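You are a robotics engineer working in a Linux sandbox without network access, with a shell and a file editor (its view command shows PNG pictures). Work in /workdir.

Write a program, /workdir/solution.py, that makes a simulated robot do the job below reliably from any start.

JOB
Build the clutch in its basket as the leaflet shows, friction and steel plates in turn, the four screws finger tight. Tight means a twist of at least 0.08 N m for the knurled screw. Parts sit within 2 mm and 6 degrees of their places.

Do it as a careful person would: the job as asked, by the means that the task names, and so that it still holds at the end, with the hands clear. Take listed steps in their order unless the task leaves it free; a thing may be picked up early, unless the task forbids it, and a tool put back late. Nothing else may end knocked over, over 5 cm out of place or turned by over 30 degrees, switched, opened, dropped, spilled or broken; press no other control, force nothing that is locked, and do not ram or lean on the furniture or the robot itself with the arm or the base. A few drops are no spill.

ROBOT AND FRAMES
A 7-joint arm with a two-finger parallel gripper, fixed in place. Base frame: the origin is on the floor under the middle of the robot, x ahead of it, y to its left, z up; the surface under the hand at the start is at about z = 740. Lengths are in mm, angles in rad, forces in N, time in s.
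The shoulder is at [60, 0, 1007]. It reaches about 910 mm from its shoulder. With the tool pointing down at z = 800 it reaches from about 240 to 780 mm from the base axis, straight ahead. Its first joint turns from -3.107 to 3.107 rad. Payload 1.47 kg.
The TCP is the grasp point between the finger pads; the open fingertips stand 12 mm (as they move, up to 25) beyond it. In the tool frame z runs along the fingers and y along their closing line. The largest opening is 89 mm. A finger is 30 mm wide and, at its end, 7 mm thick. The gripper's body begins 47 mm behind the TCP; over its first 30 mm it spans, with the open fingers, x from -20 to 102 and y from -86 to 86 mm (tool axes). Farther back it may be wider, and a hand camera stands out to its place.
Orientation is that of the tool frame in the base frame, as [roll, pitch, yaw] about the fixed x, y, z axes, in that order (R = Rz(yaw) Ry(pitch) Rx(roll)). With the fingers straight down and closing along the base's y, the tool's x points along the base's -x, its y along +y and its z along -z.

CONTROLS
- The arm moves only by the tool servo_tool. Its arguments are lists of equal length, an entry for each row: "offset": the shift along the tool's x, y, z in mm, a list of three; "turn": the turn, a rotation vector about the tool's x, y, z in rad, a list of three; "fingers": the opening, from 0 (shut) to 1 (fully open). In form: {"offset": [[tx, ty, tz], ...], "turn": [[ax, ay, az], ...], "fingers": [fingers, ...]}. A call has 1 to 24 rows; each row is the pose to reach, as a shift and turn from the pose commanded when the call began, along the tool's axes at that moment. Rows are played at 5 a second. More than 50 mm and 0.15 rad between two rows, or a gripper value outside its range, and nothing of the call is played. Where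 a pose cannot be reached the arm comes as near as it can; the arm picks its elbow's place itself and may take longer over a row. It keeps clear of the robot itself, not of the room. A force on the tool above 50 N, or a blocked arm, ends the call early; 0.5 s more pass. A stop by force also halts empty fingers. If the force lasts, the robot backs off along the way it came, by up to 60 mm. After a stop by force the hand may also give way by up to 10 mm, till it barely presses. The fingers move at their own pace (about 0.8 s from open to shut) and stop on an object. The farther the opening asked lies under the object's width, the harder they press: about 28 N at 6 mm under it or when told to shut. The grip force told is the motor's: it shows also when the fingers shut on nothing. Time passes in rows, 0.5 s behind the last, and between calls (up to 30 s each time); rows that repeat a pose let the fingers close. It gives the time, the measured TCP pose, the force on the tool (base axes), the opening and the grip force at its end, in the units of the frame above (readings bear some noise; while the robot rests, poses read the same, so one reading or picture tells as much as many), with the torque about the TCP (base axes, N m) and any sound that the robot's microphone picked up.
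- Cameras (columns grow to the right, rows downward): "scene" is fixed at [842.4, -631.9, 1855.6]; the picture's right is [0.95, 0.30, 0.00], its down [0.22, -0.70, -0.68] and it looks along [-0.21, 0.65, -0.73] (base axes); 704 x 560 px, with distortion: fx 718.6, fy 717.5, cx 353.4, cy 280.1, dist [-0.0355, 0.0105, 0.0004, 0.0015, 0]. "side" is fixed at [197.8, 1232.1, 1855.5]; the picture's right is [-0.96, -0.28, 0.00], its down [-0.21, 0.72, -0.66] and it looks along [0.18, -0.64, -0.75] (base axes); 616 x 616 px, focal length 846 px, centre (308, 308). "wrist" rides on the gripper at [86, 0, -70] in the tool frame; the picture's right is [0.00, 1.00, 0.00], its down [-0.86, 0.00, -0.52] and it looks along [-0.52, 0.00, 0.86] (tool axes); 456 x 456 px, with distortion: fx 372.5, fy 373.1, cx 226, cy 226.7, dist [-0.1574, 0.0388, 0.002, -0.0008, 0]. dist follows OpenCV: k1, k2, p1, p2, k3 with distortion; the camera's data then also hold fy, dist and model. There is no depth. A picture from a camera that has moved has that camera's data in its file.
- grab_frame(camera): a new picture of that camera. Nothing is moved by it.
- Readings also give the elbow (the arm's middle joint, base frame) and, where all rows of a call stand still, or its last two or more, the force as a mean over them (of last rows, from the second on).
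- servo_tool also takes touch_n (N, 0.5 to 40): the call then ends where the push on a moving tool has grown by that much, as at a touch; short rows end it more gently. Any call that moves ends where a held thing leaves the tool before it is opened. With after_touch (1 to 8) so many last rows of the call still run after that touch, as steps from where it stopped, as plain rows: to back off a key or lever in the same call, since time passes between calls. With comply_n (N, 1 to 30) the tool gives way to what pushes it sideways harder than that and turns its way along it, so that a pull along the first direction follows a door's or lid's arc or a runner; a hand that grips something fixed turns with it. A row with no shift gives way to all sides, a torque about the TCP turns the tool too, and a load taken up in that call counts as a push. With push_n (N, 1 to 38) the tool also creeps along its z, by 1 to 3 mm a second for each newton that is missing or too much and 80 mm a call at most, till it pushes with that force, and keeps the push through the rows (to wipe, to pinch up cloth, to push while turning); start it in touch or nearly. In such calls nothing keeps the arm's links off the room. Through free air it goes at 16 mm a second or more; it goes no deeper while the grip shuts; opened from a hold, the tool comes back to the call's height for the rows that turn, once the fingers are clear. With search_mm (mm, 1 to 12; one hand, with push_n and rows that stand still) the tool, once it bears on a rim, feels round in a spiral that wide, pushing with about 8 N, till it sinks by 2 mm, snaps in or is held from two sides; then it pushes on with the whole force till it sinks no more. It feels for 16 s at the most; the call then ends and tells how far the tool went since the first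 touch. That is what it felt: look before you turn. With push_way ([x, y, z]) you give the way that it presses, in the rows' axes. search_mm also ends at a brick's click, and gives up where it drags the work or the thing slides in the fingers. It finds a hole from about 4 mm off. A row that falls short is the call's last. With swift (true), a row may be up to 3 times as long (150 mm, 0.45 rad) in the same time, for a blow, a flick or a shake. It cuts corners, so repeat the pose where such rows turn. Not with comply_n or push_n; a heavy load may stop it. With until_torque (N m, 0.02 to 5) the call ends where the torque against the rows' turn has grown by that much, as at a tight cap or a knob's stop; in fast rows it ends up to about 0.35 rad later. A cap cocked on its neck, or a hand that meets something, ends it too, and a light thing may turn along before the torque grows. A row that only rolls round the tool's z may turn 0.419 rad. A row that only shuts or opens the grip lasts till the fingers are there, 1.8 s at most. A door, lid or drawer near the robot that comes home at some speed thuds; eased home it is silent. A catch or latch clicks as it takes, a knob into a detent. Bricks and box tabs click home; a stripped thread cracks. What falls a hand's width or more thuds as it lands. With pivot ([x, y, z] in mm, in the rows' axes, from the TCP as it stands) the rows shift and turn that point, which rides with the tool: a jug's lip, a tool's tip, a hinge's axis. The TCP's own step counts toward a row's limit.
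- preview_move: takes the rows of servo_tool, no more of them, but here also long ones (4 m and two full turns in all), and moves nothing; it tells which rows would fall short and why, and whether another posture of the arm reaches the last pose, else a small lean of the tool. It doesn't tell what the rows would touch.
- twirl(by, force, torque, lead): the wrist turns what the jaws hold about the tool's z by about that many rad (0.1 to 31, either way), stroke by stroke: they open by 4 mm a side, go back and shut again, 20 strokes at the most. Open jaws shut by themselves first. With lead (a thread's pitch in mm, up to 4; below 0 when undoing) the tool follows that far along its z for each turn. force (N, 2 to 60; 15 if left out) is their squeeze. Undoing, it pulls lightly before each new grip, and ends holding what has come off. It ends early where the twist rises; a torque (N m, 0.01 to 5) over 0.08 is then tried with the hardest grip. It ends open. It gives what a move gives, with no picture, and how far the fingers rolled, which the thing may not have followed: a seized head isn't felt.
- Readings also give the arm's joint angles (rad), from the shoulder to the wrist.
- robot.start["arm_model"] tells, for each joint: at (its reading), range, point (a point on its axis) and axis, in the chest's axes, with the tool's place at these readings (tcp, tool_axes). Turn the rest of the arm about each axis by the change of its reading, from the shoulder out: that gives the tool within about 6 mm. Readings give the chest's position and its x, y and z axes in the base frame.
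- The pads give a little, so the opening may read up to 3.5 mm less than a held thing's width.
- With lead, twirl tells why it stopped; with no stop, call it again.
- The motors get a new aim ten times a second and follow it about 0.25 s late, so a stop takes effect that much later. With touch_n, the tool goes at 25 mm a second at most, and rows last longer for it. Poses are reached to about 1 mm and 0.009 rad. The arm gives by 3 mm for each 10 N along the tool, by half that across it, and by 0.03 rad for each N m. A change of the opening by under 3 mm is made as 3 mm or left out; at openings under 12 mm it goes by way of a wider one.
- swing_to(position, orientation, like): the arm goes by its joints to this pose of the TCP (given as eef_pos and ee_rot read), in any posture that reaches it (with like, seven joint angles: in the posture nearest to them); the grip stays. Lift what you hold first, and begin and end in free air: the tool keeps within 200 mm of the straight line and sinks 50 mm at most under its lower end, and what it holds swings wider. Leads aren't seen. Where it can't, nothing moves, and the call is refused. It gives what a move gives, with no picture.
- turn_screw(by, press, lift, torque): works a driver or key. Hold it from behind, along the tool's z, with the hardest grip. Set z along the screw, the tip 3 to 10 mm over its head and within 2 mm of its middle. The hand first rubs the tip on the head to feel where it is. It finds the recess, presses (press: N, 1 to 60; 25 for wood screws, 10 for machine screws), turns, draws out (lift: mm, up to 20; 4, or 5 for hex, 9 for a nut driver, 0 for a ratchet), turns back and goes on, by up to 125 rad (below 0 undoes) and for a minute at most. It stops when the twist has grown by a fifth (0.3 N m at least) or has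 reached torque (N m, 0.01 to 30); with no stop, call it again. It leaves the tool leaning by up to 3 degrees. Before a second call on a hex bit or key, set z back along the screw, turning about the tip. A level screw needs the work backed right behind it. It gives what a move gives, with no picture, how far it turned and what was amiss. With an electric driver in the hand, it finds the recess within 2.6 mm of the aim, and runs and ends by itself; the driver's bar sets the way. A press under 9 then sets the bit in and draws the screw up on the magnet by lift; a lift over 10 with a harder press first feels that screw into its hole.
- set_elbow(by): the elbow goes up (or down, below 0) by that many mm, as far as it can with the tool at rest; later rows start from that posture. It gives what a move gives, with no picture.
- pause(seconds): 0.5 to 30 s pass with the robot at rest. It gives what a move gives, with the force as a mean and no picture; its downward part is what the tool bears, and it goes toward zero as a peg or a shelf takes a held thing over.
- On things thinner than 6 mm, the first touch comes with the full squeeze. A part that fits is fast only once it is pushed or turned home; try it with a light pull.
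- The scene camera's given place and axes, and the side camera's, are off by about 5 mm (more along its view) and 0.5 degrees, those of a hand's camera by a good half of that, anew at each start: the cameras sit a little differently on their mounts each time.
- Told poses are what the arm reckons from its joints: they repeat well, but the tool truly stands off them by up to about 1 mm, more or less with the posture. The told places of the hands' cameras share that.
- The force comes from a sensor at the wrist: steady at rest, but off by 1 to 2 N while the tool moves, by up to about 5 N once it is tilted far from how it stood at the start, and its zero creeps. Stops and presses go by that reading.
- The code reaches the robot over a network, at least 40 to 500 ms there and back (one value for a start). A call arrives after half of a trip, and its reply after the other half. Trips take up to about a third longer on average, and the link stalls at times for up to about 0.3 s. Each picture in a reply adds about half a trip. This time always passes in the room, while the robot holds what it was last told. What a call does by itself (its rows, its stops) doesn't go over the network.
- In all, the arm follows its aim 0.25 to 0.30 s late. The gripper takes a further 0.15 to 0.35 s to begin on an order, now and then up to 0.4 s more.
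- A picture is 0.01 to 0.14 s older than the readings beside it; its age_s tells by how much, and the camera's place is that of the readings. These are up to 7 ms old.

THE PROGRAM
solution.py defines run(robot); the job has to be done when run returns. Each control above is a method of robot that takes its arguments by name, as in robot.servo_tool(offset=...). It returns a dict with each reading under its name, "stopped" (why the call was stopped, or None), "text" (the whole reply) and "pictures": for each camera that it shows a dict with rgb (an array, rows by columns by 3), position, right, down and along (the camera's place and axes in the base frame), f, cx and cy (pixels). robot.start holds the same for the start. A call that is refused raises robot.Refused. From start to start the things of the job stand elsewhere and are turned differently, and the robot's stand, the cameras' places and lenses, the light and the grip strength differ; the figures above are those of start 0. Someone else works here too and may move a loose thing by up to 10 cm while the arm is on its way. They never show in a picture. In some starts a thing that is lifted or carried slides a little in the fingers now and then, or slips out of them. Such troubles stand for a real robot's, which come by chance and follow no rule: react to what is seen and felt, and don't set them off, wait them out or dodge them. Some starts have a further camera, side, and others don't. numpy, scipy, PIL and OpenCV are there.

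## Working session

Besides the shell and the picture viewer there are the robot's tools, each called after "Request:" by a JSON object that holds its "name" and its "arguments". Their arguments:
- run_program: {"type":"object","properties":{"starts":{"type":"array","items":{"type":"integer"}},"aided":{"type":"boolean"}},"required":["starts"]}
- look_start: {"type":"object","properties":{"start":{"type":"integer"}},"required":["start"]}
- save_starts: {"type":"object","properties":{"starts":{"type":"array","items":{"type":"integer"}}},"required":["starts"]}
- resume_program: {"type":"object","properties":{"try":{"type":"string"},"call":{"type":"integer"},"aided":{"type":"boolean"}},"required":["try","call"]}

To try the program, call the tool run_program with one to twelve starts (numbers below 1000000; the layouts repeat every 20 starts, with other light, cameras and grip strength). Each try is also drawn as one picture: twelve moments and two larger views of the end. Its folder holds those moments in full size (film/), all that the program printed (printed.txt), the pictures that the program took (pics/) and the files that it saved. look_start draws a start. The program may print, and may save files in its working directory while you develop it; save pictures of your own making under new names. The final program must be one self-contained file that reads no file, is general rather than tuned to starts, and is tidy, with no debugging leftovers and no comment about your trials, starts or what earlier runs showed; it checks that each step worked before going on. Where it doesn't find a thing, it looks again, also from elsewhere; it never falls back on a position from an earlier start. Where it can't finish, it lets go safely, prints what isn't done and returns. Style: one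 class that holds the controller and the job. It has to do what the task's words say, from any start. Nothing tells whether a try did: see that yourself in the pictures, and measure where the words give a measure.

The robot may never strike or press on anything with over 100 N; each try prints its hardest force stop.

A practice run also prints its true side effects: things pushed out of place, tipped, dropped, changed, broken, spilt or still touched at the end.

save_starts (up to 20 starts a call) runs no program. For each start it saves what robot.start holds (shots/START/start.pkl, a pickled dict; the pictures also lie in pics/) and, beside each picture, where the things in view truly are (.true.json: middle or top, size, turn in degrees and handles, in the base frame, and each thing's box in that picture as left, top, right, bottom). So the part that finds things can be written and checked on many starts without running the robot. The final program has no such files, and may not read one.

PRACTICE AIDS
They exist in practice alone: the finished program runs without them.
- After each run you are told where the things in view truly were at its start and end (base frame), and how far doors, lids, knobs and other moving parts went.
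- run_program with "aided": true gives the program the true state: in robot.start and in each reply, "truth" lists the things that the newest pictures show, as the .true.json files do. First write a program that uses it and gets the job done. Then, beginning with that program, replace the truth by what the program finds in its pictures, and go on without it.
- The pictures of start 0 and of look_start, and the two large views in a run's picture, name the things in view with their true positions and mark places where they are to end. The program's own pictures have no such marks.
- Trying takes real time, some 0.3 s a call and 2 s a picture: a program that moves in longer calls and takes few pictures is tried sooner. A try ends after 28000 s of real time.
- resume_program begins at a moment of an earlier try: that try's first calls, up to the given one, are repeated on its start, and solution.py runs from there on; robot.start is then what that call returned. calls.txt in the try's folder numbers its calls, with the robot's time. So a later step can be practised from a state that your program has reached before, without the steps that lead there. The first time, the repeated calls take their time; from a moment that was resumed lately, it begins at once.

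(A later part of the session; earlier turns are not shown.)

View /workdir/v/m0.png

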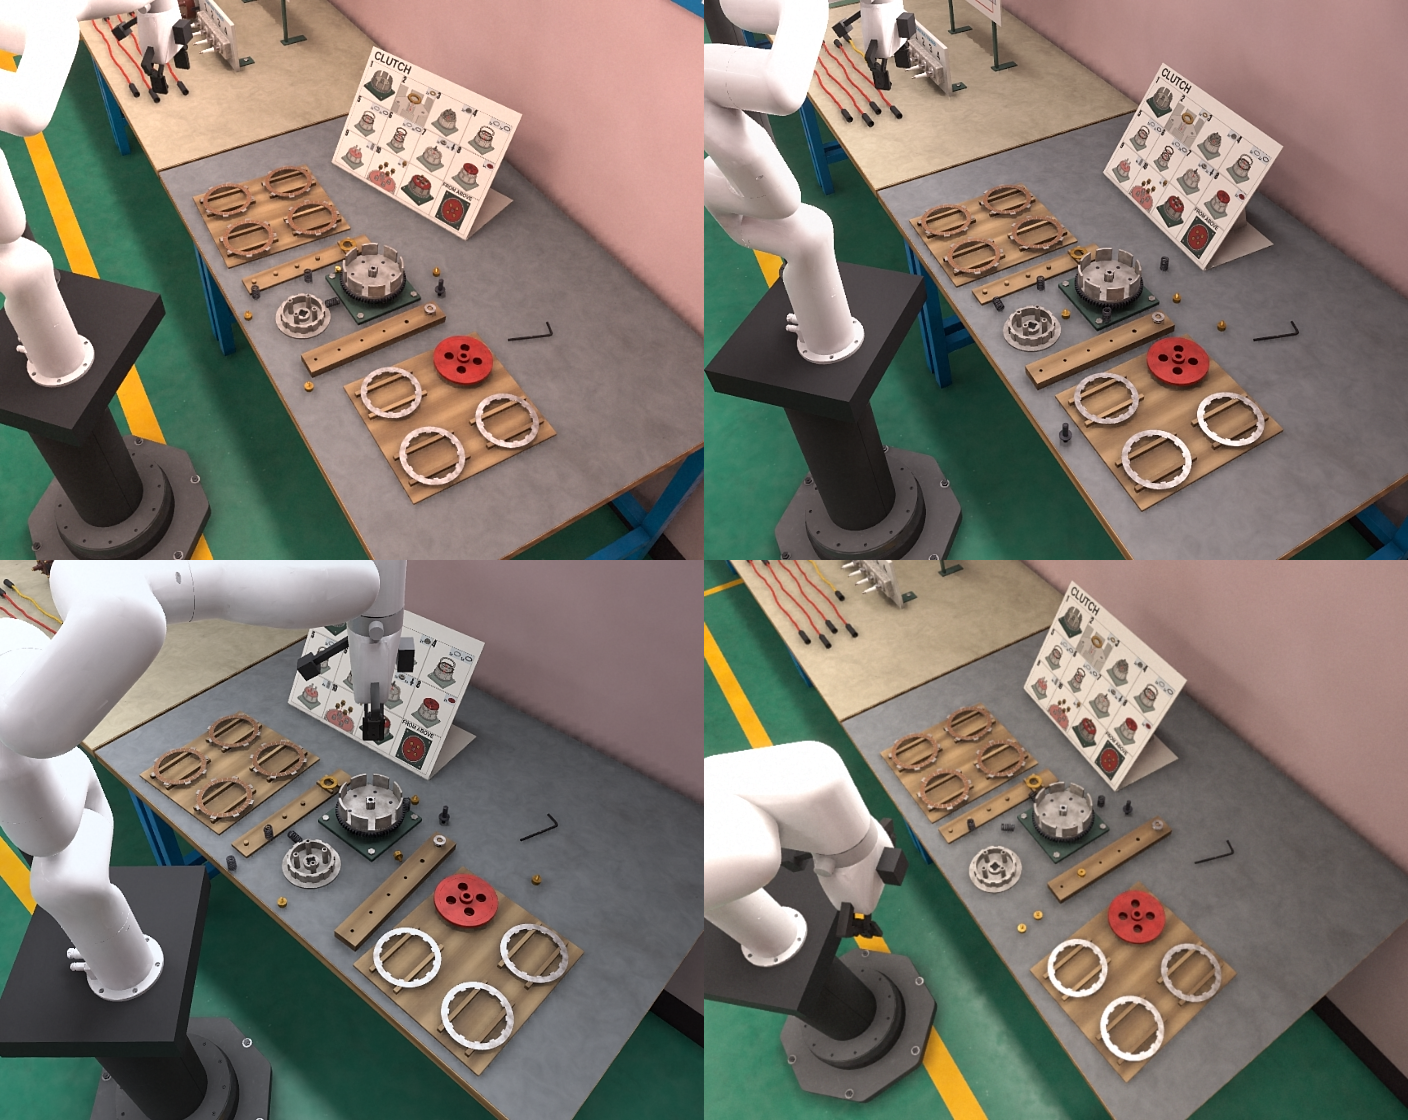

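View /workdir/v/m1.png

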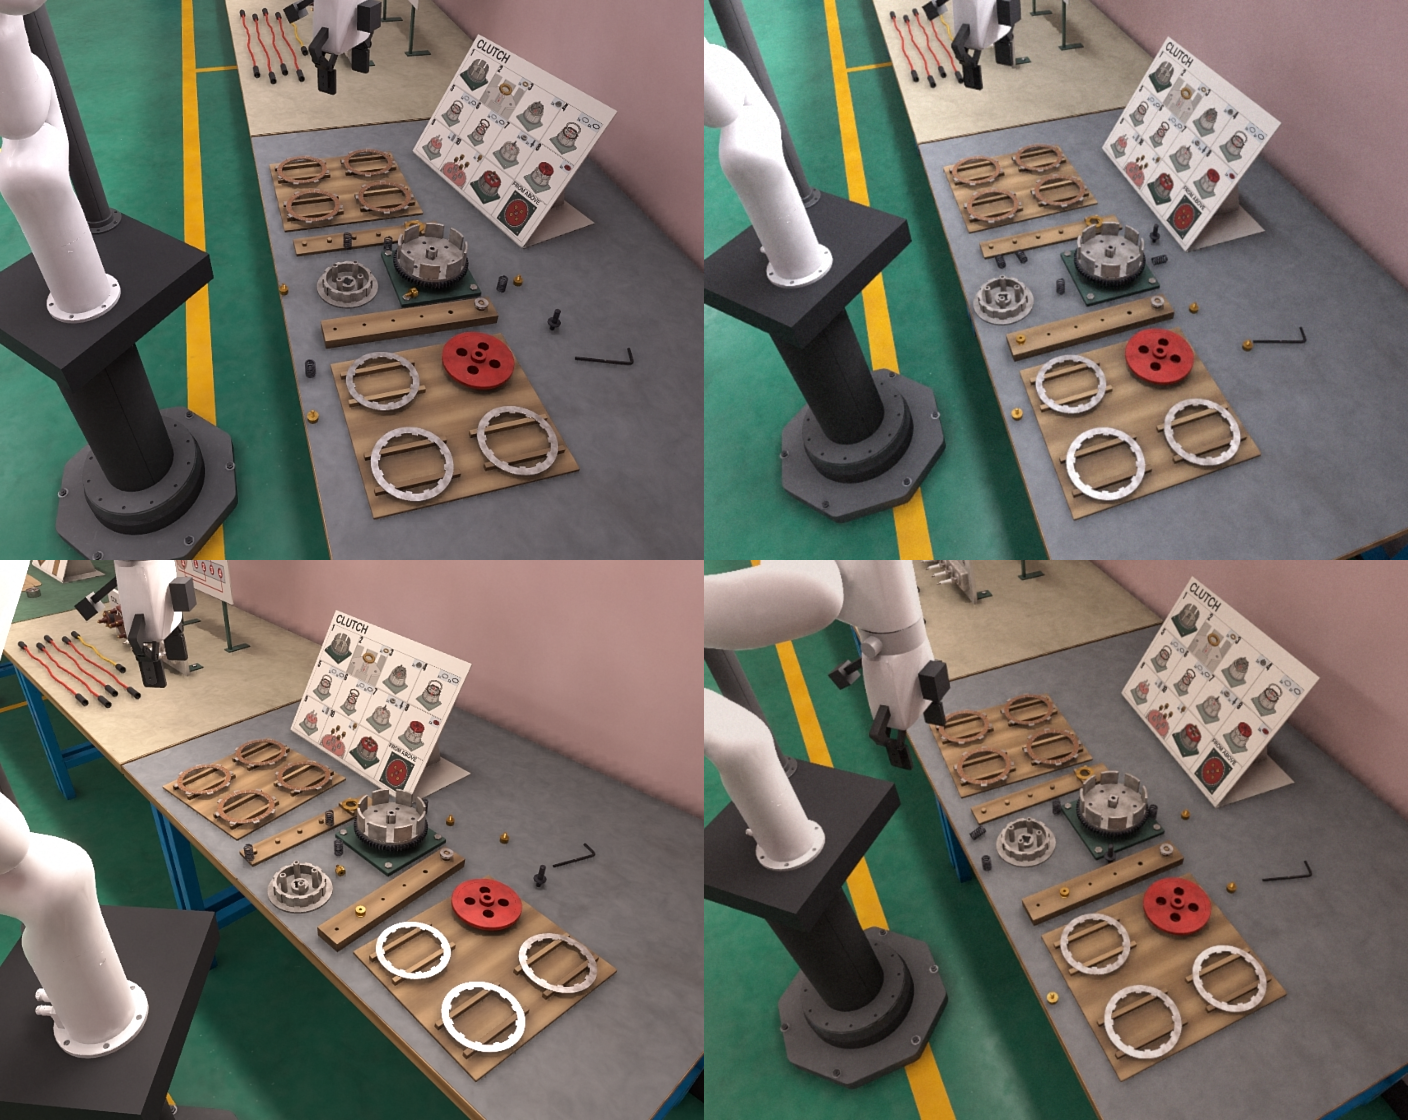

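View /workdir/v/m3.png

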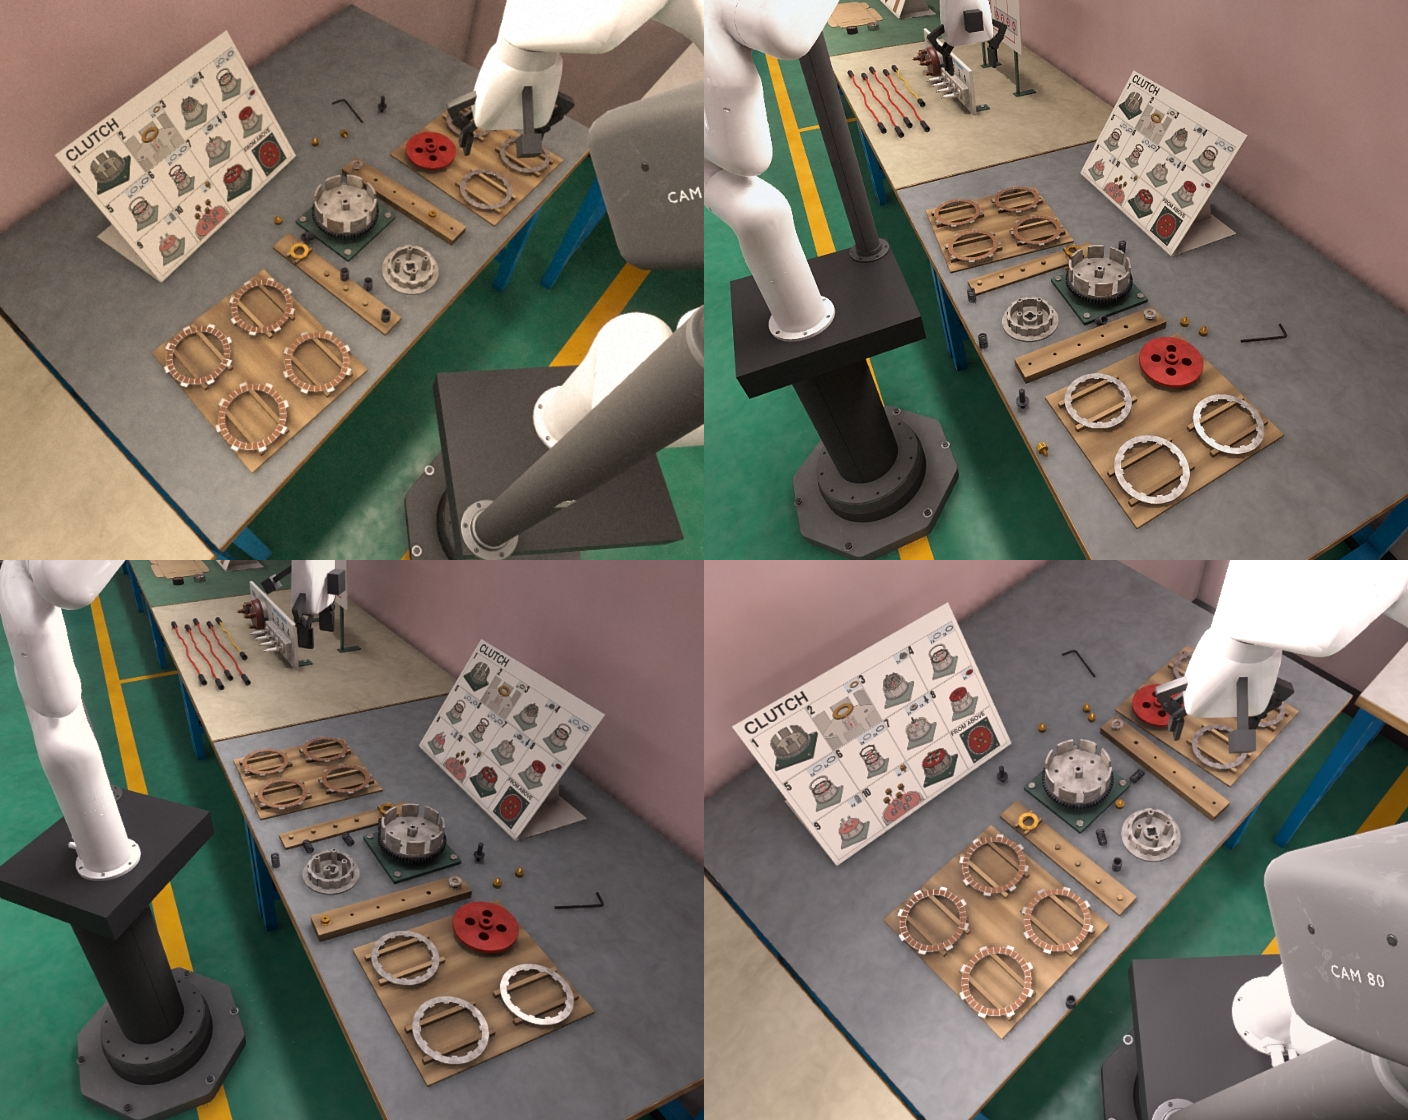

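```bash
cd /workdir; mkdir -p dev; cat > dev/base.py <<'EOF'
import numpy as np, cv2, pickle, time
from scipy.spatial.transform import Rotation as Rot
def unit(v):
    v=np.asarray(v,float); return v/np.linalg.norm(v)
def down(yaw):
    # tool x (camera side) points along direction yaw
    x=np.array([np.cos(yaw),np.sin(yaw),0]); z=np.array([0,0,-1.]); return np.column_stack([x,np.cross(z,x),z])
CAM=np.array([86,0,-70.]); CA=unit([-0.518,0,0.8554]); CR=np.array([0,1.,0]); CD=np.cross(CA,CR)
def look_pose(target, along, dist, right):
    along=unit(along); right=unit(np.asarray(right)-along*np.dot(right,along)); dn=np.cross(along,right)
    R=np.column_stack([right,dn,along])@np.column_stack([CR,CD,CA]).T
    c=np.asarray(target)-along*dist
    return c-R@CAM,R
class B:
    def __init__(s,robot):
        s.r=robot; s.take(robot.start); s.cp=s.p.copy(); s.cR=s.R.copy(); s.g=1.0; s.n=0
    def take(s,o):
        s.o=o; s.p=np.array(o['eef_pos'],float); s.R=Rot.from_euler('xyz',o['ee_rot']).as_matrix(); return o
    def swing(s,p,R,like=None):
        kw={} if like is None else dict(like=list(like))
        o=s.take(s.r.swing_to(position=[float(v) for v in p],orientation=[float(v) for v in Rot.from_matrix(R).as_euler('xyz')],**kw))
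        s.cp=np.array(p,float); s.cR=R.copy(); return o
    def move(s,p=None,R=None,g=None,step=45,rstep=0.14,hold=0,**kw):
        p=s.cp if p is None else np.array(p,float); R=s.cR if R is None else R
        if g is not None: s.g=g
        while True:
            d=s.cR.T@(p-s.cp); w=Rot.from_matrix(s.cR.T@R).as_rotvec()
            n=int(max(1,np.ceil(np.linalg.norm(d)/step),np.ceil(np.linalg.norm(w)/rstep)))
            m=min(n,24-hold); fr=[(i+1)/n for i in range(m)]
            if m==n: fr+=[1.0]*hold
            o=s.take(s.r.servo_tool(offset=[(d*f).tolist() for f in fr],turn=[(w*f).tolist() for f in fr],fingers=[float(s.g)]*len(fr),**kw))
            if o['stopped']:
                s.cp=s.p.copy(); s.cR=s.R.copy(); return o
            s.cp=s.cp+s.cR@d*fr[-1]; s.cR=s.cR@Rot.from_rotvec(w*fr[-1]).as_matrix()
            if m==n: return o
    def pic(s,name,cam='wrist'):
        o=s.r.grab_frame(camera=cam); P=o['pictures'][cam]
        pickle.dump(dict(P,truth=o.get('truth'),p=s.p,R=s.R),open(name+'.pkl','wb')); return P
EOF
cat > dev/e1.py <<'EOF'
def run(robot):
    b=B(robot)
    print(robot.start.get('truth'))
    out=unit([1,1,0]); lat=unit([1,-1,0])
    o=b.move([480,400,1050],down(np.radians(225)))
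    print(o['text']); print(o.keys())
    b.pic('a0')
    L=np.array([680,610,870.])
    for i,(t,d) in enumerate([(L,400),(L-lat*100+[0,0,40],230),(L+lat*100+[0,0,40],230),(L+lat*100-[0,0,50]-out*30,230),(L-lat*100-[0,0,50]-out*30,230)]):
        p,R=look_pose(t,out*0.75+[0,0,-0.66],d,lat)
        o=b.move(p,R); print(p,o['text']); b.pic('l%d'%i)
        if i==0: break
EOF
cat dev/base.py dev/e1.py > solution.py
```

```text
(no output)
```

Request:
{"name": "run_program", "arguments": {"starts": [0], "aided": true}}

```text
start 0: the program ran to its end; ended at 9 s after 4 calls; force stops 0; side effects: none; picture: runs/002_start0/film.png
truly, at the start (base frame, mm): thrust washer middle [503.0, 457.0, 758.0], turned -45.0 degrees; clutch hub middle [473.0, 243.0, 761.0], turned -142.0 degrees; friction plate middle [184.0, 523.0, 757.0], turned -25.0 degrees; steel plate middle [694.0, 108.0, 757.0], turned -46.0 degrees; friction plate middle [283.0, 416.0, 757.0], turned -21.0 degrees; steel plate middle [795.0, 2.0, 757.0], turned -39.0 degrees; friction plate middle [299.0, 629.0, 757.0], turned -17.0 degrees; steel plate middle [908.0, 110.0, 757.0], turned -32.0 degrees; friction plate middle [397.0, 521.0, 757.0], turned -13.0 degrees; push pin middle [726.0, 386.0, 763.0], turned -107.0 degrees; thrust bearing middle [719.0, 317.0, 769.0], turned -45.0 degrees; pressure plate middle [807.0, 216.0, 761.0], turned -41.0 degrees; clutch spring middle [449.0, 345.0, 755.0], turned 54.0 degrees; clutch spring middle [562.0, 434.0, 765.0], turned 96.0 degrees; clutch spring middle [520.0, 292.0, 751.0], turned 139.0 degrees; clutch spring middle [360.0, 268.0, 755.0], turned 86.0 degrees
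truly, at the end (base frame, mm): thrust washer middle [503.0, 457.0, 758.0], turned -45.0 degrees; clutch hub middle [473.0, 243.0, 761.0], turned -142.0 degrees; friction plate middle [184.0, 523.0, 757.0], turned -25.0 degrees; steel plate middle [694.0, 108.0, 757.0], turned -46.0 degrees; friction plate middle [283.0, 416.0, 757.0], turned -21.0 degrees; steel plate middle [795.0, 2.0, 757.0], turned -39.0 degrees; friction plate middle [299.0, 629.0, 757.0], turned -17.0 degrees; steel plate middle [908.0, 110.0, 757.0], turned -32.0 degrees; friction plate middle [397.0, 521.0, 757.0], turned -13.0 degrees; push pin middle [726.0, 386.0, 763.0], turned -107.0 degrees; thrust bearing middle [719.0, 317.0, 769.0], turned -45.0 degrees; pressure plate middle [807.0, 216.0, 761.0], turned -41.0 degrees; clutch spring middle [449.0, 345.0, 755.0], turned 54.0 degrees; clutch spring middle [562.0, 434.0, 765.0], turned 96.0 degrees; clutch spring middle [520.0, 292.0, 751.0], turned 139.0 degrees; clutch spring middle [360.0, 268.0, 755.0], turned 86.0 degrees
], 'size': [125.0, 125.0, 3.0], 'yaw': -17.0, 'tilt': 0, 'foot_top_z': [756.0, 759.0]}, {'name': 'steel plate', 'centre': [908.0, 110.0, 757.0], 'size': [113.0, 113.0, 2.0], 'yaw': -32.0, 'tilt': 0, 'foot_top_z': [756.0, 758.0]}, {'name': 'friction plate', 'centre': [397.0, 521.0, 757.0], 'size': [125.0, 125.0, 3.0], 'yaw': -13.0, 'tilt': 0, 'foot_top_z': [756.0, 759.0]}, {'name': 'push pin', 'centre': [726.0, 386.0, 763.0], 'size': [22.0, 22.0, 46.0], 'yaw': -107.0, 'tilt': 0, 'foot_top_z': [740.0, 786.0]}, {'name': 'thrust bearing', 'centre': [719.0, 317.0, 769.0], 'size': [24.0, 24.0, 5.0], 'yaw': -45.0, 'tilt': 0, 'foot_top_z': [767.0, 772.0]}, {'name': 'pressure plate', 'centre': [807.0, 216.0, 761.0], 'size':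 [113.0, 113.0, 30.0], 'yaw': -41.0, 'tilt': 0, 'foot_top_z': [746.0, 776.0]}, {'name': 'clutch spring', 'centre': [449.0, 345.0, 755.0], 'size': [17.0, 17.0, 30.0], 'yaw': 54.0, 'tilt': 0, 'foot_top_z': [740.0, 770.0]}, {'name': 'clutch spring', 'centre': [562.0, 434.0, 765.0], 'size': [17.0, 17.0, 30.0], 'yaw': 96.0, 'tilt': 0, 'foot_top_z': [750.0, 780.0]}, {'name': 'clutch spring', 'centre': [520.0, 292.0, 751.0], 'size': [17.0, 17.0, 30.0], 'yaw': 139.0, 'tilt': 81, 'foot_top_z': [738.0, 763.0]}, {'name': 'clutch spring', 'centre': [360.0, 268.0, 755.0], 'size': [17.0, 17.0, 30.0], 'yaw': 86.0, 'tilt': 0, 'foot_top_z': [740.0, 770.0]}]
clock: 2.7
eef_pos: [480.4, 399.9, 1050.2]
ee_rot: [3.141, 0.002, -2.356]
wrist_force: [0.0, -0.1, -0.2]
ft_torque: [0.02, 0.0, 0.0]
finger_gap: 88.8
grasp_force: 0.1
joint angles: [0.41, 0.403, 0.471, 1.318, -0.182, 1.461, -3.06]
elbow: [195.0, 85.0, 1257.8]
joints allow a turn about the tool's z of: [6.283, 0.0]
chest position: [0.0, -0.2, 1007.0]
chest axes: [[1.0, -0.0002, 0.0], [0.0002, 1.0, 0.0], [0.0, 0.0, 1.0]]
dict_keys(['stopped', 'text', 'clock', 'eef_pos', 'ee_rot', 'wrist_force', 'ft_torque', 'finger_gap', 'grasp_force', 'joint angles', 'elbow', "joints allow a turn about the tool's z of", 'chest position', 'chest axes', 'truth', 'pictures'])
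[ 505.67228741  435.67228741 1037.26112017] clock: 8.6
eef_pos: [506.7, 434.4, 1037.3]
ee_rot: [3.128, -1.393, 0.813]
wrist_force: [0.8, 0.1, -0.6]
ft_torque: [0.09, -0.03, 0.08]
finger_gap: 88.8
grasp_force: 0.0
joint angles: [0.944, 0.066, -0.178, 2.138, 3.063, 0.457, -3.067]
elbow: [109.2, 52.1, 1295.9]
joints allow a turn about the tool's z of: [0.0, 0.0]
chest position: [-0.1, -0.1, 1007.0]
chest axes: [[1.0, 0.0, 0.0], [0.0, 1.0, 0.0], [0.0, 0.0, 1.0]]
```

```bash
cd /workdir; ls -R runs/002_start0; cat runs/002_start0/calls.txt; ls; cat > dev/show.py <<'EOF'
import sys,pickle,cv2,numpy as np
def load(f):
    return pickle.load(open(f,'rb'))['rgb'][...,::-1] if f.endswith('pkl') else cv2.imread(f)
if __name__=='__main__':
    sc=float(sys.argv[1]); nc=int(sys.argv[2]); ims=[cv2.resize(load(f),None,fx=sc,fy=sc,interpolation=cv2.INTER_CUBIC if sc>=1 else cv2.INTER_AREA) for f in sys.argv[3:]]
    h=max(i.shape[0] for i in ims); w=max(i.shape[1] for i in ims); nr=-(-len(ims)//nc)
    W=np.zeros((h*nr,w*nc,3),np.uint8)
    for k,i in enumerate(ims): W[k//nc*h:k//nc*h+i.shape[0],k%nc*w:k%nc*w+i.shape[1]]=i
    cv2.imwrite('/workdir/v/o.png',W)
EOF
python3 dev/show.py 1.5 2 runs/002_start0/pics/*wrist*.png
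```

```text
runs/002_start0:
a0.pkl
calls.txt
film
film.png
l0.pkl
pics
printed.txt
solution.py

runs/002_start0/film:
00_0s.png
01_0s.png
02_0s.png
03_9s.png
04_9s.png
05_9s.png
06_9s.png
07_9s.png
08_9s.png
09_9s.png
10_9s.png
11_9s.png

runs/002_start0/pics:
000_scene.json
000_scene.png
000_side.json
000_side.png
000_wrist.json
000_wrist.png
002_wrist.json
002_wrist.png
005_wrist.json
005_wrist.png
1 2.7 s servo_tool
2 2.8 s grab_frame
3 8.6 s servo_tool
4 8.7 s grab_frame
dev
pics
runs
shots
solution.py
start0
v
```

View /workdir/v/o.png

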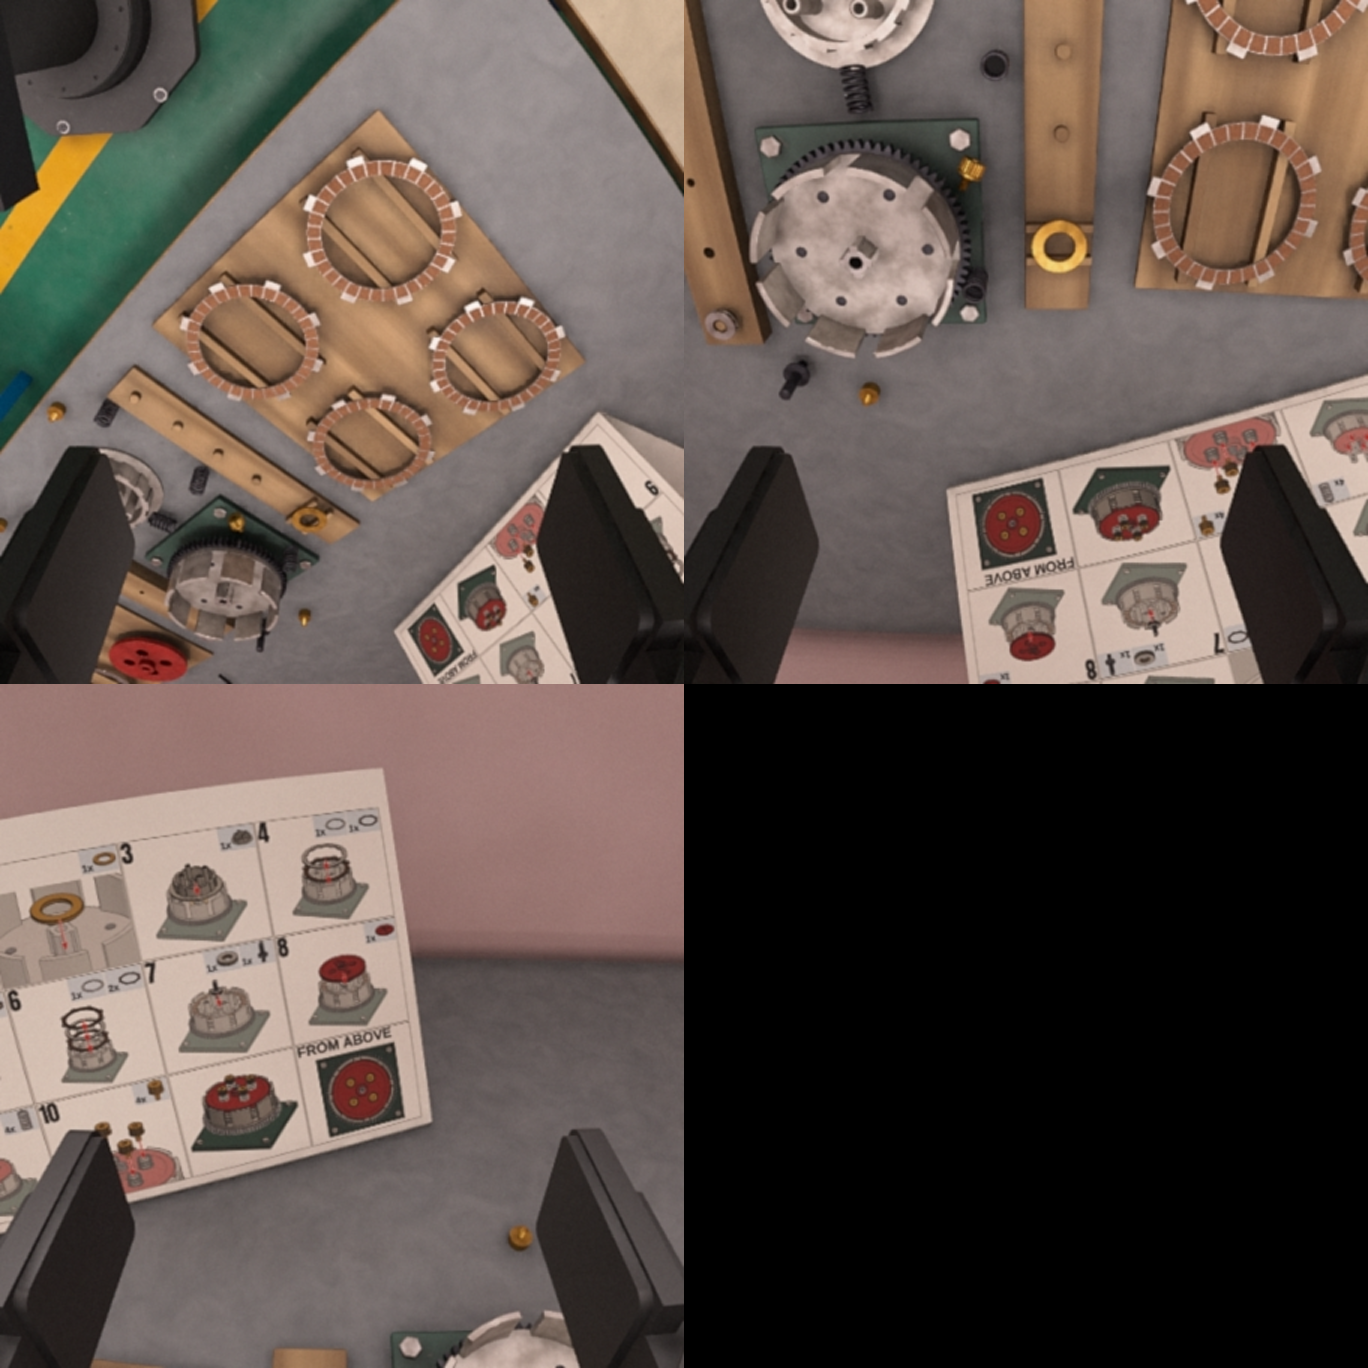

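```bash
cd /workdir; cat > dev/cam.py <<'EOF'
import numpy as np, cv2, pickle
class Cam:
    def __init__(s,P):
        if isinstance(P,str): P=pickle.load(open(P,'rb'))
        s.P=P; s.rgb=P['rgb']; s.c=np.array(P['position'],float)
        A=np.column_stack([P['right'],P['down'],P['along']]); u,_,vt=np.linalg.svd(A); s.A=u@vt
        s.K=np.array([[P['f'],0,P['cx']],[0,P.get('fy',P['f']),P['cy']],[0,0,1.]]); s.d=np.array(P.get('dist',np.zeros(5)),float)
    def proj(s,X):
        X=np.asarray(X,float); q=(X-s.c)@s.A; x=q[...,0]/q[...,2]; y=q[...,1]/q[...,2]; r2=x*x+y*y
        k1,k2,p1,p2,k3=s.d; k=1+r2*(k1+r2*(k2+r2*k3))
        return np.stack([s.K[0,0]*(x*k+2*p1*x*y+p2*(r2+2*x*x))+s.K[0,2], s.K[1,1]*(y*k+p1*(r2+2*y*y)+2*p2*x*y)+s.K[1,2]],-1)
    def ray(s,uv):
        uv=np.asarray(uv,float); n=cv2.undistortPointsIter(uv.reshape(-1,1,2),s.K,s.d,None,None,(3,30,1e-9)).reshape(-1,2)
        d=np.column_stack([n,np.ones(len(n))])@s.A.T; d/=np.linalg.norm(d,axis=1,keepdims=True); return d.reshape(uv.shape[:-1]+(3,))
    def onz(s,uv,z):
        d=s.ray(uv); return s.c+d*((z-s.c[2])/d[...,2])[...,None]
    def plane(s,o,ex,ey,w,h,res):
        a=(np.arange(int(w/res))+.5)*res-w/2; b=(np.arange(int(h/res))+.5)*res-h/2
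        X=np.asarray(o)+a[None,:,None]*np.asarray(ex)+b[:,None,None]*np.asarray(ey); uv=s.proj(X).astype(np.float32)
        return cv2.remap(s.rgb,uv[...,0],uv[...,1],cv2.INTER_CUBIC)
def tri(rs):
    A=np.zeros((3,3)); b=np.zeros(3)
    for c,d in rs:
        M=np.eye(3)-np.outer(d,d); A+=M; b+=M@c
    return np.linalg.solve(A,b)
EOF
python3 -c "
import sys; sys.path.insert(0,'dev')
from cam import *
S=pickle.load(open('shots/0/start.pkl','rb'))['pictures']
sc=Cam(S['scene']); a=Cam('runs/002_start0/a0.pkl'); l=Cam('runs/002_start0/l0.pkl')
print(sc.onz([467,240],740),sc.onz([331,162],740))
print(tri([(sc.c,sc.ray([467,240])),(a.c,a.ray([(947-684)/1.5,488/1.5])),(l.c,l.ray([432/1.5,(1120-684)/1.5]))]))
print(tri([(sc.c,sc.ray([522,113])),(l.c,l.ray([383/1.5,(768-684)/1.5]))]))
print(sc.onz([372,269],790))
"

```

```text
[734.65815563 562.82271038 740.        ] [351.3110249  741.65194944 740.        ]
[738.34491499 557.14115384 753.53756093]
[ 794.886392    683.48413998 1011.47294324]
[569.39690687 364.67592339 790.        ]
```

```bash
cd /workdir; cat > dev/e1.py <<'EOF'
def run(robot):
    b=B(robot)
    br=np.array([738,557,752.]); bl=np.array([355,738,752.]); up=np.array([795,683,1011.])-br
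    ex=unit(br-bl); n=np.cross(ex,unit(up)); out=unit([-n[0],-n[1],0]); print(n,out)
    ya=np.arctan2(out[1],out[0])
    b.swing([480,400,1050],down(ya+np.pi),like=[0.7,0.3,0,1.5,0,1.3,0]); print(b.o['text'])
    for r,h in enumerate([0.72,0.44,0.16]):
        for c in ([0,1,2,3] if r%2==0 else [3,2,1,0]):
            t=bl+(br-bl)*(c+.5)/4+up*h
            a=np.radians([35,40,50][r])
            p,R=look_pose(t+up*0.05,out*np.cos(a)+[0,0,-np.sin(a)],185,-ex)
            o=b.move(p,R); print(p.round(),b.p,o['stopped']); b.pic('l%d%d'%(r,c))
    b.move(b.cp+[-60,-60,150])
    b.move([500,350,1000],down(np.radians(225)))
    def views(name,t,dist,yaws,el):
        for y in yaws:
            for e in el:
                d=np.array([np.cos(np.radians(y)),np.sin(np.radians(y)),0])
                al=-d*np.cos(np.radians(e))+[0,0,-np.sin(np.radians(e))]
                p,R=look_pose(t,al,dist,np.cross([0,0,-1],d))
                b.move([b.cp[0],b.cp[1],900]); b.move([p[0],p[1],900],R); o=b.move(p,R); print(name,p.round(),b.p,o['stopped'],o['joint angles']); b.pic('%s_%d_%d'%(name,y,e))
    views('basket',[570,365,785],190,[225,135],[90,60])
    views('hub',[473,243,770],175,[225,135],[90,60,45])
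    views('washer',[503,457,758],165,[225],[90,55])
    views('fric',[397,521,758],175,[225],[90,55])
    views('steel',[694,108,758],175,[190],[90,55])
    views('press',[807,216,765],175,[190],[75,55,40])
    views('bear',[719,317,769],150,[200],[80,55,40])
    views('pin',[726,386,763],160,[200],[80,55,40])
EOF
cat dev/base.py dev/e1.py > solution.py
```

```text
(no output)
```

Request:
{"name": "run_program", "arguments": {"starts": [0], "aided": true}}

```text
start 0: the program ran to its end; ended at 124 s after 127 calls; force stops 0; side effects: none; picture: runs/003_start0/film.png
truly, at the start (base frame, mm): thrust washer middle [503.0, 457.0, 758.0], turned -45.0 degrees; clutch hub middle [473.0, 243.0, 761.0], turned -142.0 degrees; friction plate middle [184.0, 523.0, 757.0], turned -25.0 degrees; steel plate middle [694.0, 108.0, 757.0], turned -46.0 degrees; friction plate middle [283.0, 416.0, 757.0], turned -21.0 degrees; steel plate middle [795.0, 2.0, 757.0], turned -39.0 degrees; friction plate middle [299.0, 629.0, 757.0], turned -17.0 degrees; steel plate middle [908.0, 110.0, 757.0], turned -32.0 degrees; friction plate middle [397.0, 521.0, 757.0], turned -13.0 degrees; push pin middle [726.0, 386.0, 763.0], turned -107.0 degrees; thrust bearing middle [719.0, 317.0, 769.0], turned -45.0 degrees; pressure plate middle [807.0, 216.0, 761.0], turned -41.0 degrees; clutch spring middle [449.0, 345.0, 755.0], turned 54.0 degrees; clutch spring middle [562.0, 434.0, 765.0], turned 96.0 degrees; clutch spring middle [520.0, 292.0, 751.0], turned 139.0 degrees; clutch spring middle [360.0, 268.0, 755.0], turned 86.0 degrees
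truly, at the end (base frame, mm): thrust washer middle [503.0, 457.0, 758.0], turned -45.0 degrees; clutch hub middle [473.0, 243.0, 761.0], turned -142.0 degrees; friction plate middle [184.0, 523.0, 757.0], turned -25.0 degrees; steel plate middle [694.0, 108.0, 757.0], turned -46.0 degrees; friction plate middle [283.0, 416.0, 757.0], turned -21.0 degrees; steel plate middle [795.0, 2.0, 757.0], turned -39.0 degrees; friction plate middle [299.0, 629.0, 757.0], turned -17.0 degrees; steel plate middle [908.0, 110.0, 757.0], turned -32.0 degrees; friction plate middle [397.0, 521.0, 757.0], turned -13.0 degrees; push pin middle [726.0, 386.0, 763.0], turned -107.0 degrees; thrust bearing middle [719.0, 317.0, 769.0], turned -45.0 degrees; pressure plate middle [807.0, 216.0, 761.0], turned -41.0 degrees; clutch spring middle [449.0, 345.0, 755.0], turned 54.0 degrees; clutch spring middle [562.0, 434.0, 765.0], turned 96.0 degrees; clutch spring middle [520.0, 292.0, 751.0], turned 139.0 degrees; clutch spring middle [360.0, 268.0, 755.0], turned 86.0 degrees
one
[692. 585. 892.] [446.  528.5 909.8] None
basket [596. 391. 871.] [351.  333.4 924.7] None [-1.539, -1.532, 1.236, 1.299, 1.063, 2.45, 2.339]
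basket [563. 358. 878.] [318.5 301.  939.4] None [-1.145, -1.709, 1.007, 2.03, 1.227, 2.208, 2.204]
basket [596. 339. 871.] [344.2 290.2 941.7] None [-1.609, -1.815, 0.862, 1.881, 1.485, 2.717, 3.06]
basket [563. 372. 878.] [335.3 294.5 966.4] None [-1.588, -1.782, 0.808, 1.873, 1.438, 2.716, 3.06]
hub [499. 269. 841.] [318.8 173.7 929.8] None [-1.29, -1.592, 1.241, 1.967, 0.75, 2.178, 1.283]
hub [471. 241. 850.] [311.7 135.  941.1] None [-1.309, -1.449, 1.072, 2.293, 0.918, 2.14, 1.187]
hub [456. 226. 846.] [305.4 115.  939.5] None [-1.339, -1.37, 1.0, 2.454, 0.986, 2.128, 1.107]
hub [499. 217. 841.] [343.8 128.2 919.7] None [-1.894, -1.672, 1.229, 1.838, 0.894, 2.683, 2.351]
hub [471. 245. 850.] [309.8 138.7 942. ] None [-1.552, -1.785, 0.935, 2.239, 1.004, 2.484, 2.52]
hub [456. 260. 846.] [289.8 143.8 945.5] None [-1.288, -1.859, 0.846, 2.443, 1.037, 2.311, 2.688]
washer [529. 483. 819.] [237.  374.  940.8] None [-1.201, -1.361, 1.361, 1.477, 0.97, 2.4, 1.946]
washer [500. 454. 829.] [230.1 334.  952.8] None [-1.079, -1.702, 0.932, 2.154, 1.375, 2.503, 1.766]
fric [423. 547. 829.] [123.1 376.  991.8] None [-1.07, -1.59, 0.983, 1.532, 1.07, 2.779, 1.85]
fric [390. 514. 837.] [ 133.5  352.6 1039.9] None [-1.08, -1.546, 0.841, 1.648, 1.018, 2.782, 1.752]
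steel [731. 114. 829.] [418.5 260.9 934.7] None [-1.906, -1.642, 1.063, 1.019, 1.07, 2.635, 1.801]
steel [684. 106. 837.] [397.4 225.3 957.7] None [-1.684, -1.749, 0.887, 1.806, 1.278, 2.515, 1.655]
press [824. 219. 843.] [408.6 378.5 932.2] None [-1.845, -1.511, 1.082, 0.951, 1.532, 2.555, 2.33]
press [797. 214. 844.] [394.9 356.4 940.5] None [-1.48, -1.497, 1.141, 1.606, 1.388, 2.269, 2.15]
press [777. 211. 839.] [383.4 339.  941.3] None [-1.3, -1.56, 1.087, 1.979, 1.496, 2.15, 2.084]
bear [746. 327. 820.] [276.1 396.8 948.3] None [-1.4, -1.466, 1.208, 1.281, 1.185, 2.532, 2.14]
bear [723. 319. 828.] [269.5 375.7 961.6] None [-1.145, -1.541, 1.04, 1.847, 1.325, 2.358, 2.061]
bear [709. 313. 827.] [263.2 361.9 964.4] None [-1.068, -1.693, 0.916, 2.154, 1.499, 2.363, 2.04]
pin [751. 395. 824.] [233.4 449.4 960.1] None [-1.419, -1.443, 1.164, 1.105, 1.403, 2.621, 2.388]
pin [725. 386. 830.] [224.5 424.9 972. ] None [-1.107, -1.573, 0.983, 1.761, 1.457, 2.442, 2.246]
pin [709. 380. 827.] [216.8 409.3 973.4] None [-1.073, -1.824, 0.796, 2.105, 1.682, 2.513, 2.248]
```

```bash
cd /workdir; head -40 runs/003_start0/printed.txt | cut -c1-200
```

```text
[-0.37691017 -0.79755026  0.47094677] [0.42727437 0.90412201 0.        ]
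clock: 5.2
eef_pos: [480.4, 399.3, 1049.8]
ee_rot: [3.141, -0.003, -2.01]
wrist_force: [-0.1, -0.1, -0.2]
ft_torque: [0.01, -0.01, 0.0]
finger_gap: 88.8
grasp_force: 0.1
joint angles: [-1.574, -1.058, 1.389, 1.237, 1.119, 1.887, 2.22]
elbow: [113.0, 250.0, 1158.8]
chest position: [-0.1, -0.1, 1007.0]
chest axes: [[1.0, 0.0, 0.0], [0.0, 1.0, 0.0], [0.0, 0.0, 1.0]]
[ 428.  772. 1028.] [ 447.9  619.2 1036.6] None
[ 523.  727. 1028.] [ 460.3  611.7 1036.2] None
[ 619.  682. 1028.] [ 469.8  605.4 1035.6] None
[ 715.  636. 1028.] [ 479.   598.9 1035.2] None
[702. 607. 959.] [461.1 559.5 971.8] None
[606. 652. 959.] [365.5 604.4 972.2] None
[510. 698. 959.] [270.  649.5 972. ] None
[415. 743. 959.] [174.5 694.  971.6] None
[405. 721. 892.] [158.6 663.1 910.5] None
[501. 676. 892.] [254.5 618.4 910.3] None
[596. 630. 892.] [350.8 573.1 909.9] None
[692. 585. 892.] [446.  528.5 909.8] None
basket [596. 391. 871.] [351.  333.4 924.7] None [-1.539, -1.532, 1.236, 1.299, 1.063, 2.45, 2.339]
basket [563. 358. 878.] [318.5 301.  939.4] None [-1.145, -1.709, 1.007, 2.03, 1.227, 2.208, 2.204]
basket [596. 339. 871.] [344.2 290.2 941.7] None [-1.609, -1.815, 0.862, 1.881, 1.485, 2.717, 3.06]
basket [563. 372. 878.] [335.3 294.5 966.4] None [-1.588, -1.782, 0.808, 1.873, 1.438, 2.716, 3.06]
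hub [499. 269. 841.] [318.8 173.7 929.8] None [-1.29, -1.592, 1.241, 1.967, 0.75, 2.178, 1.283]
hub [471. 241. 850.] [311.7 135.  941.1] None [-1.309, -1.449, 1.072, 2.293, 0.918, 2.14, 1.187]
hub [456. 226. 846.] [305.4 115.  939.5] None [-1.339, -1.37, 1.0, 2.454, 0.986, 2.128, 1.107]
hub [499. 217. 841.] [343.8 128.2 919.7] None [-1.894, -1.672, 1.229, 1.838, 0.894, 2.683, 2.351]
hub [471. 245. 850.] [309.8 138.7 942. ] None [-1.552, -1.785, 0.935, 2.239, 1.004, 2.484, 2.52]
hub [456. 260. 846.] [289.8 143.8 945.5] None [-1.288, -1.859, 0.846, 2.443, 1.037, 2.311, 2.688]
washer [529. 483. 819.] [237.  374.  940.8] None [-1.201, -1.361, 1.361, 1.477, 0.97, 2.4, 1.946]
washer [500. 454. 829.] [230.1 334.  952.8] None [-1.079, -1.702, 0.932, 2.154, 1.375, 2.503, 1.766]
fric [423. 547. 829.] [123.1 376.  991.8] None [-1.07, -1.59, 0.983, 1.532, 1.07, 2.779, 1.85]
fric [390. 514. 837.] [ 133.5  352.6 1039.9] None [-1.08, -1.546, 0.841, 1.648, 1.018, 2.782, 1.752]
steel [731. 114. 829.] [418.5 260.9 934.7] None [-1.906, -1.642, 1.063, 1.019, 1.07, 2.635, 1.801]
steel [684. 106. 837.] [397.4 225.3 957.7] None [-1.684, -1.749, 0.887, 1.806, 1.278, 2.515, 1.655]
```

```bash
cd /workdir; python3 - <<'EOF'
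import re
s=open('dev/base.py').read()
s=s.replace("""        while True:
            d=s.cR.T@(p-s.cp); w=Rot.from_matrix(s.cR.T@R).as_rotvec()""","""        for _ in range(4):
            d=s.R.T@(p-s.p); w=Rot.from_matrix(s.R.T@R).as_rotvec()""")
s=s.replace("""            s.cp=s.cp+s.cR@d*fr[-1]; s.cR=s.cR@Rot.from_rotvec(w*fr[-1]).as_matrix()
            if m==n: return o""","""            s.cp=p.copy(); s.cR=R.copy()
            if m==n: break
        if np.linalg.norm(s.p-p)>3: print('SHORT',p.round(),s.p,o['joint angles'])
        return o""")
open('dev/base.py','w').write(s)
EOF
cat > dev/e1.py <<'EOF'
def run(robot):
    b=B(robot)
    br=np.array([738,557,752.]); bl=np.array([355,738,752.]); up=np.array([795,683,1011.])-br
    ex=unit(br-bl); n=np.cross(ex,unit(up)); out=unit([-n[0],-n[1],0])
    ya=np.arctan2(out[1],out[0])
    b.move([400,330,1050],down(np.radians(130))); b.move(R=down(ya))
    for r,h in enumerate([0.72,0.44,0.16]):
        for c in ([0,1,2,3] if r%2==0 else [3,2,1,0]):
            t=bl+(br-bl)*(c+.5)/4+up*h
            a=np.radians([45,50,60][r])
            p,R=look_pose(t+up*0.0,out*np.cos(a)+[0,0,-np.sin(a)],200,ex)
            o=b.move(p,R); b.pic('l%d%d'%(r,c))
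    b.move(b.cp+[-100,-100,120])
    b.move([500,350,1000],down(np.radians(45)))
    def views(name,t,dist,yaws,el):
        for y in yaws:
            for e in el:
                d=np.array([np.cos(np.radians(y)),np.sin(np.radians(y)),0])
                al=-d*np.cos(np.radians(e))+[0,0,-np.sin(np.radians(e))]
                p,R=look_pose(t,al,dist,np.cross([0,0,-1],d))
                b.move([b.cp[0],b.cp[1],900]); b.move([p[0],p[1],900],R); o=b.move(p,R); print(name,p.round(),b.p,o['stopped'],o['joint angles']); b.pic('%s_%d_%d'%(name,y,e))
    views('basket',[570,365,785],190,[45,-45],[90,60,45])
    views('hub',[473,243,770],175,[-45,45],[90,60,40])
    views('washer',[503,457,758],165,[45],[90,55])
    views('fric',[397,521,758],175,[45],[90,55])
    views('steel',[694,108,758],175,[10],[90,62])
    views('press',[807,216,765],175,[15],[90,105])
    views('bear',[719,317,769],150,[20],[90,120])
    views('pin',[726,386,763],160,[20],[90,120])
EOF
cat dev/base.py dev/e1.py > solution.py
```

```text
(no output)
```

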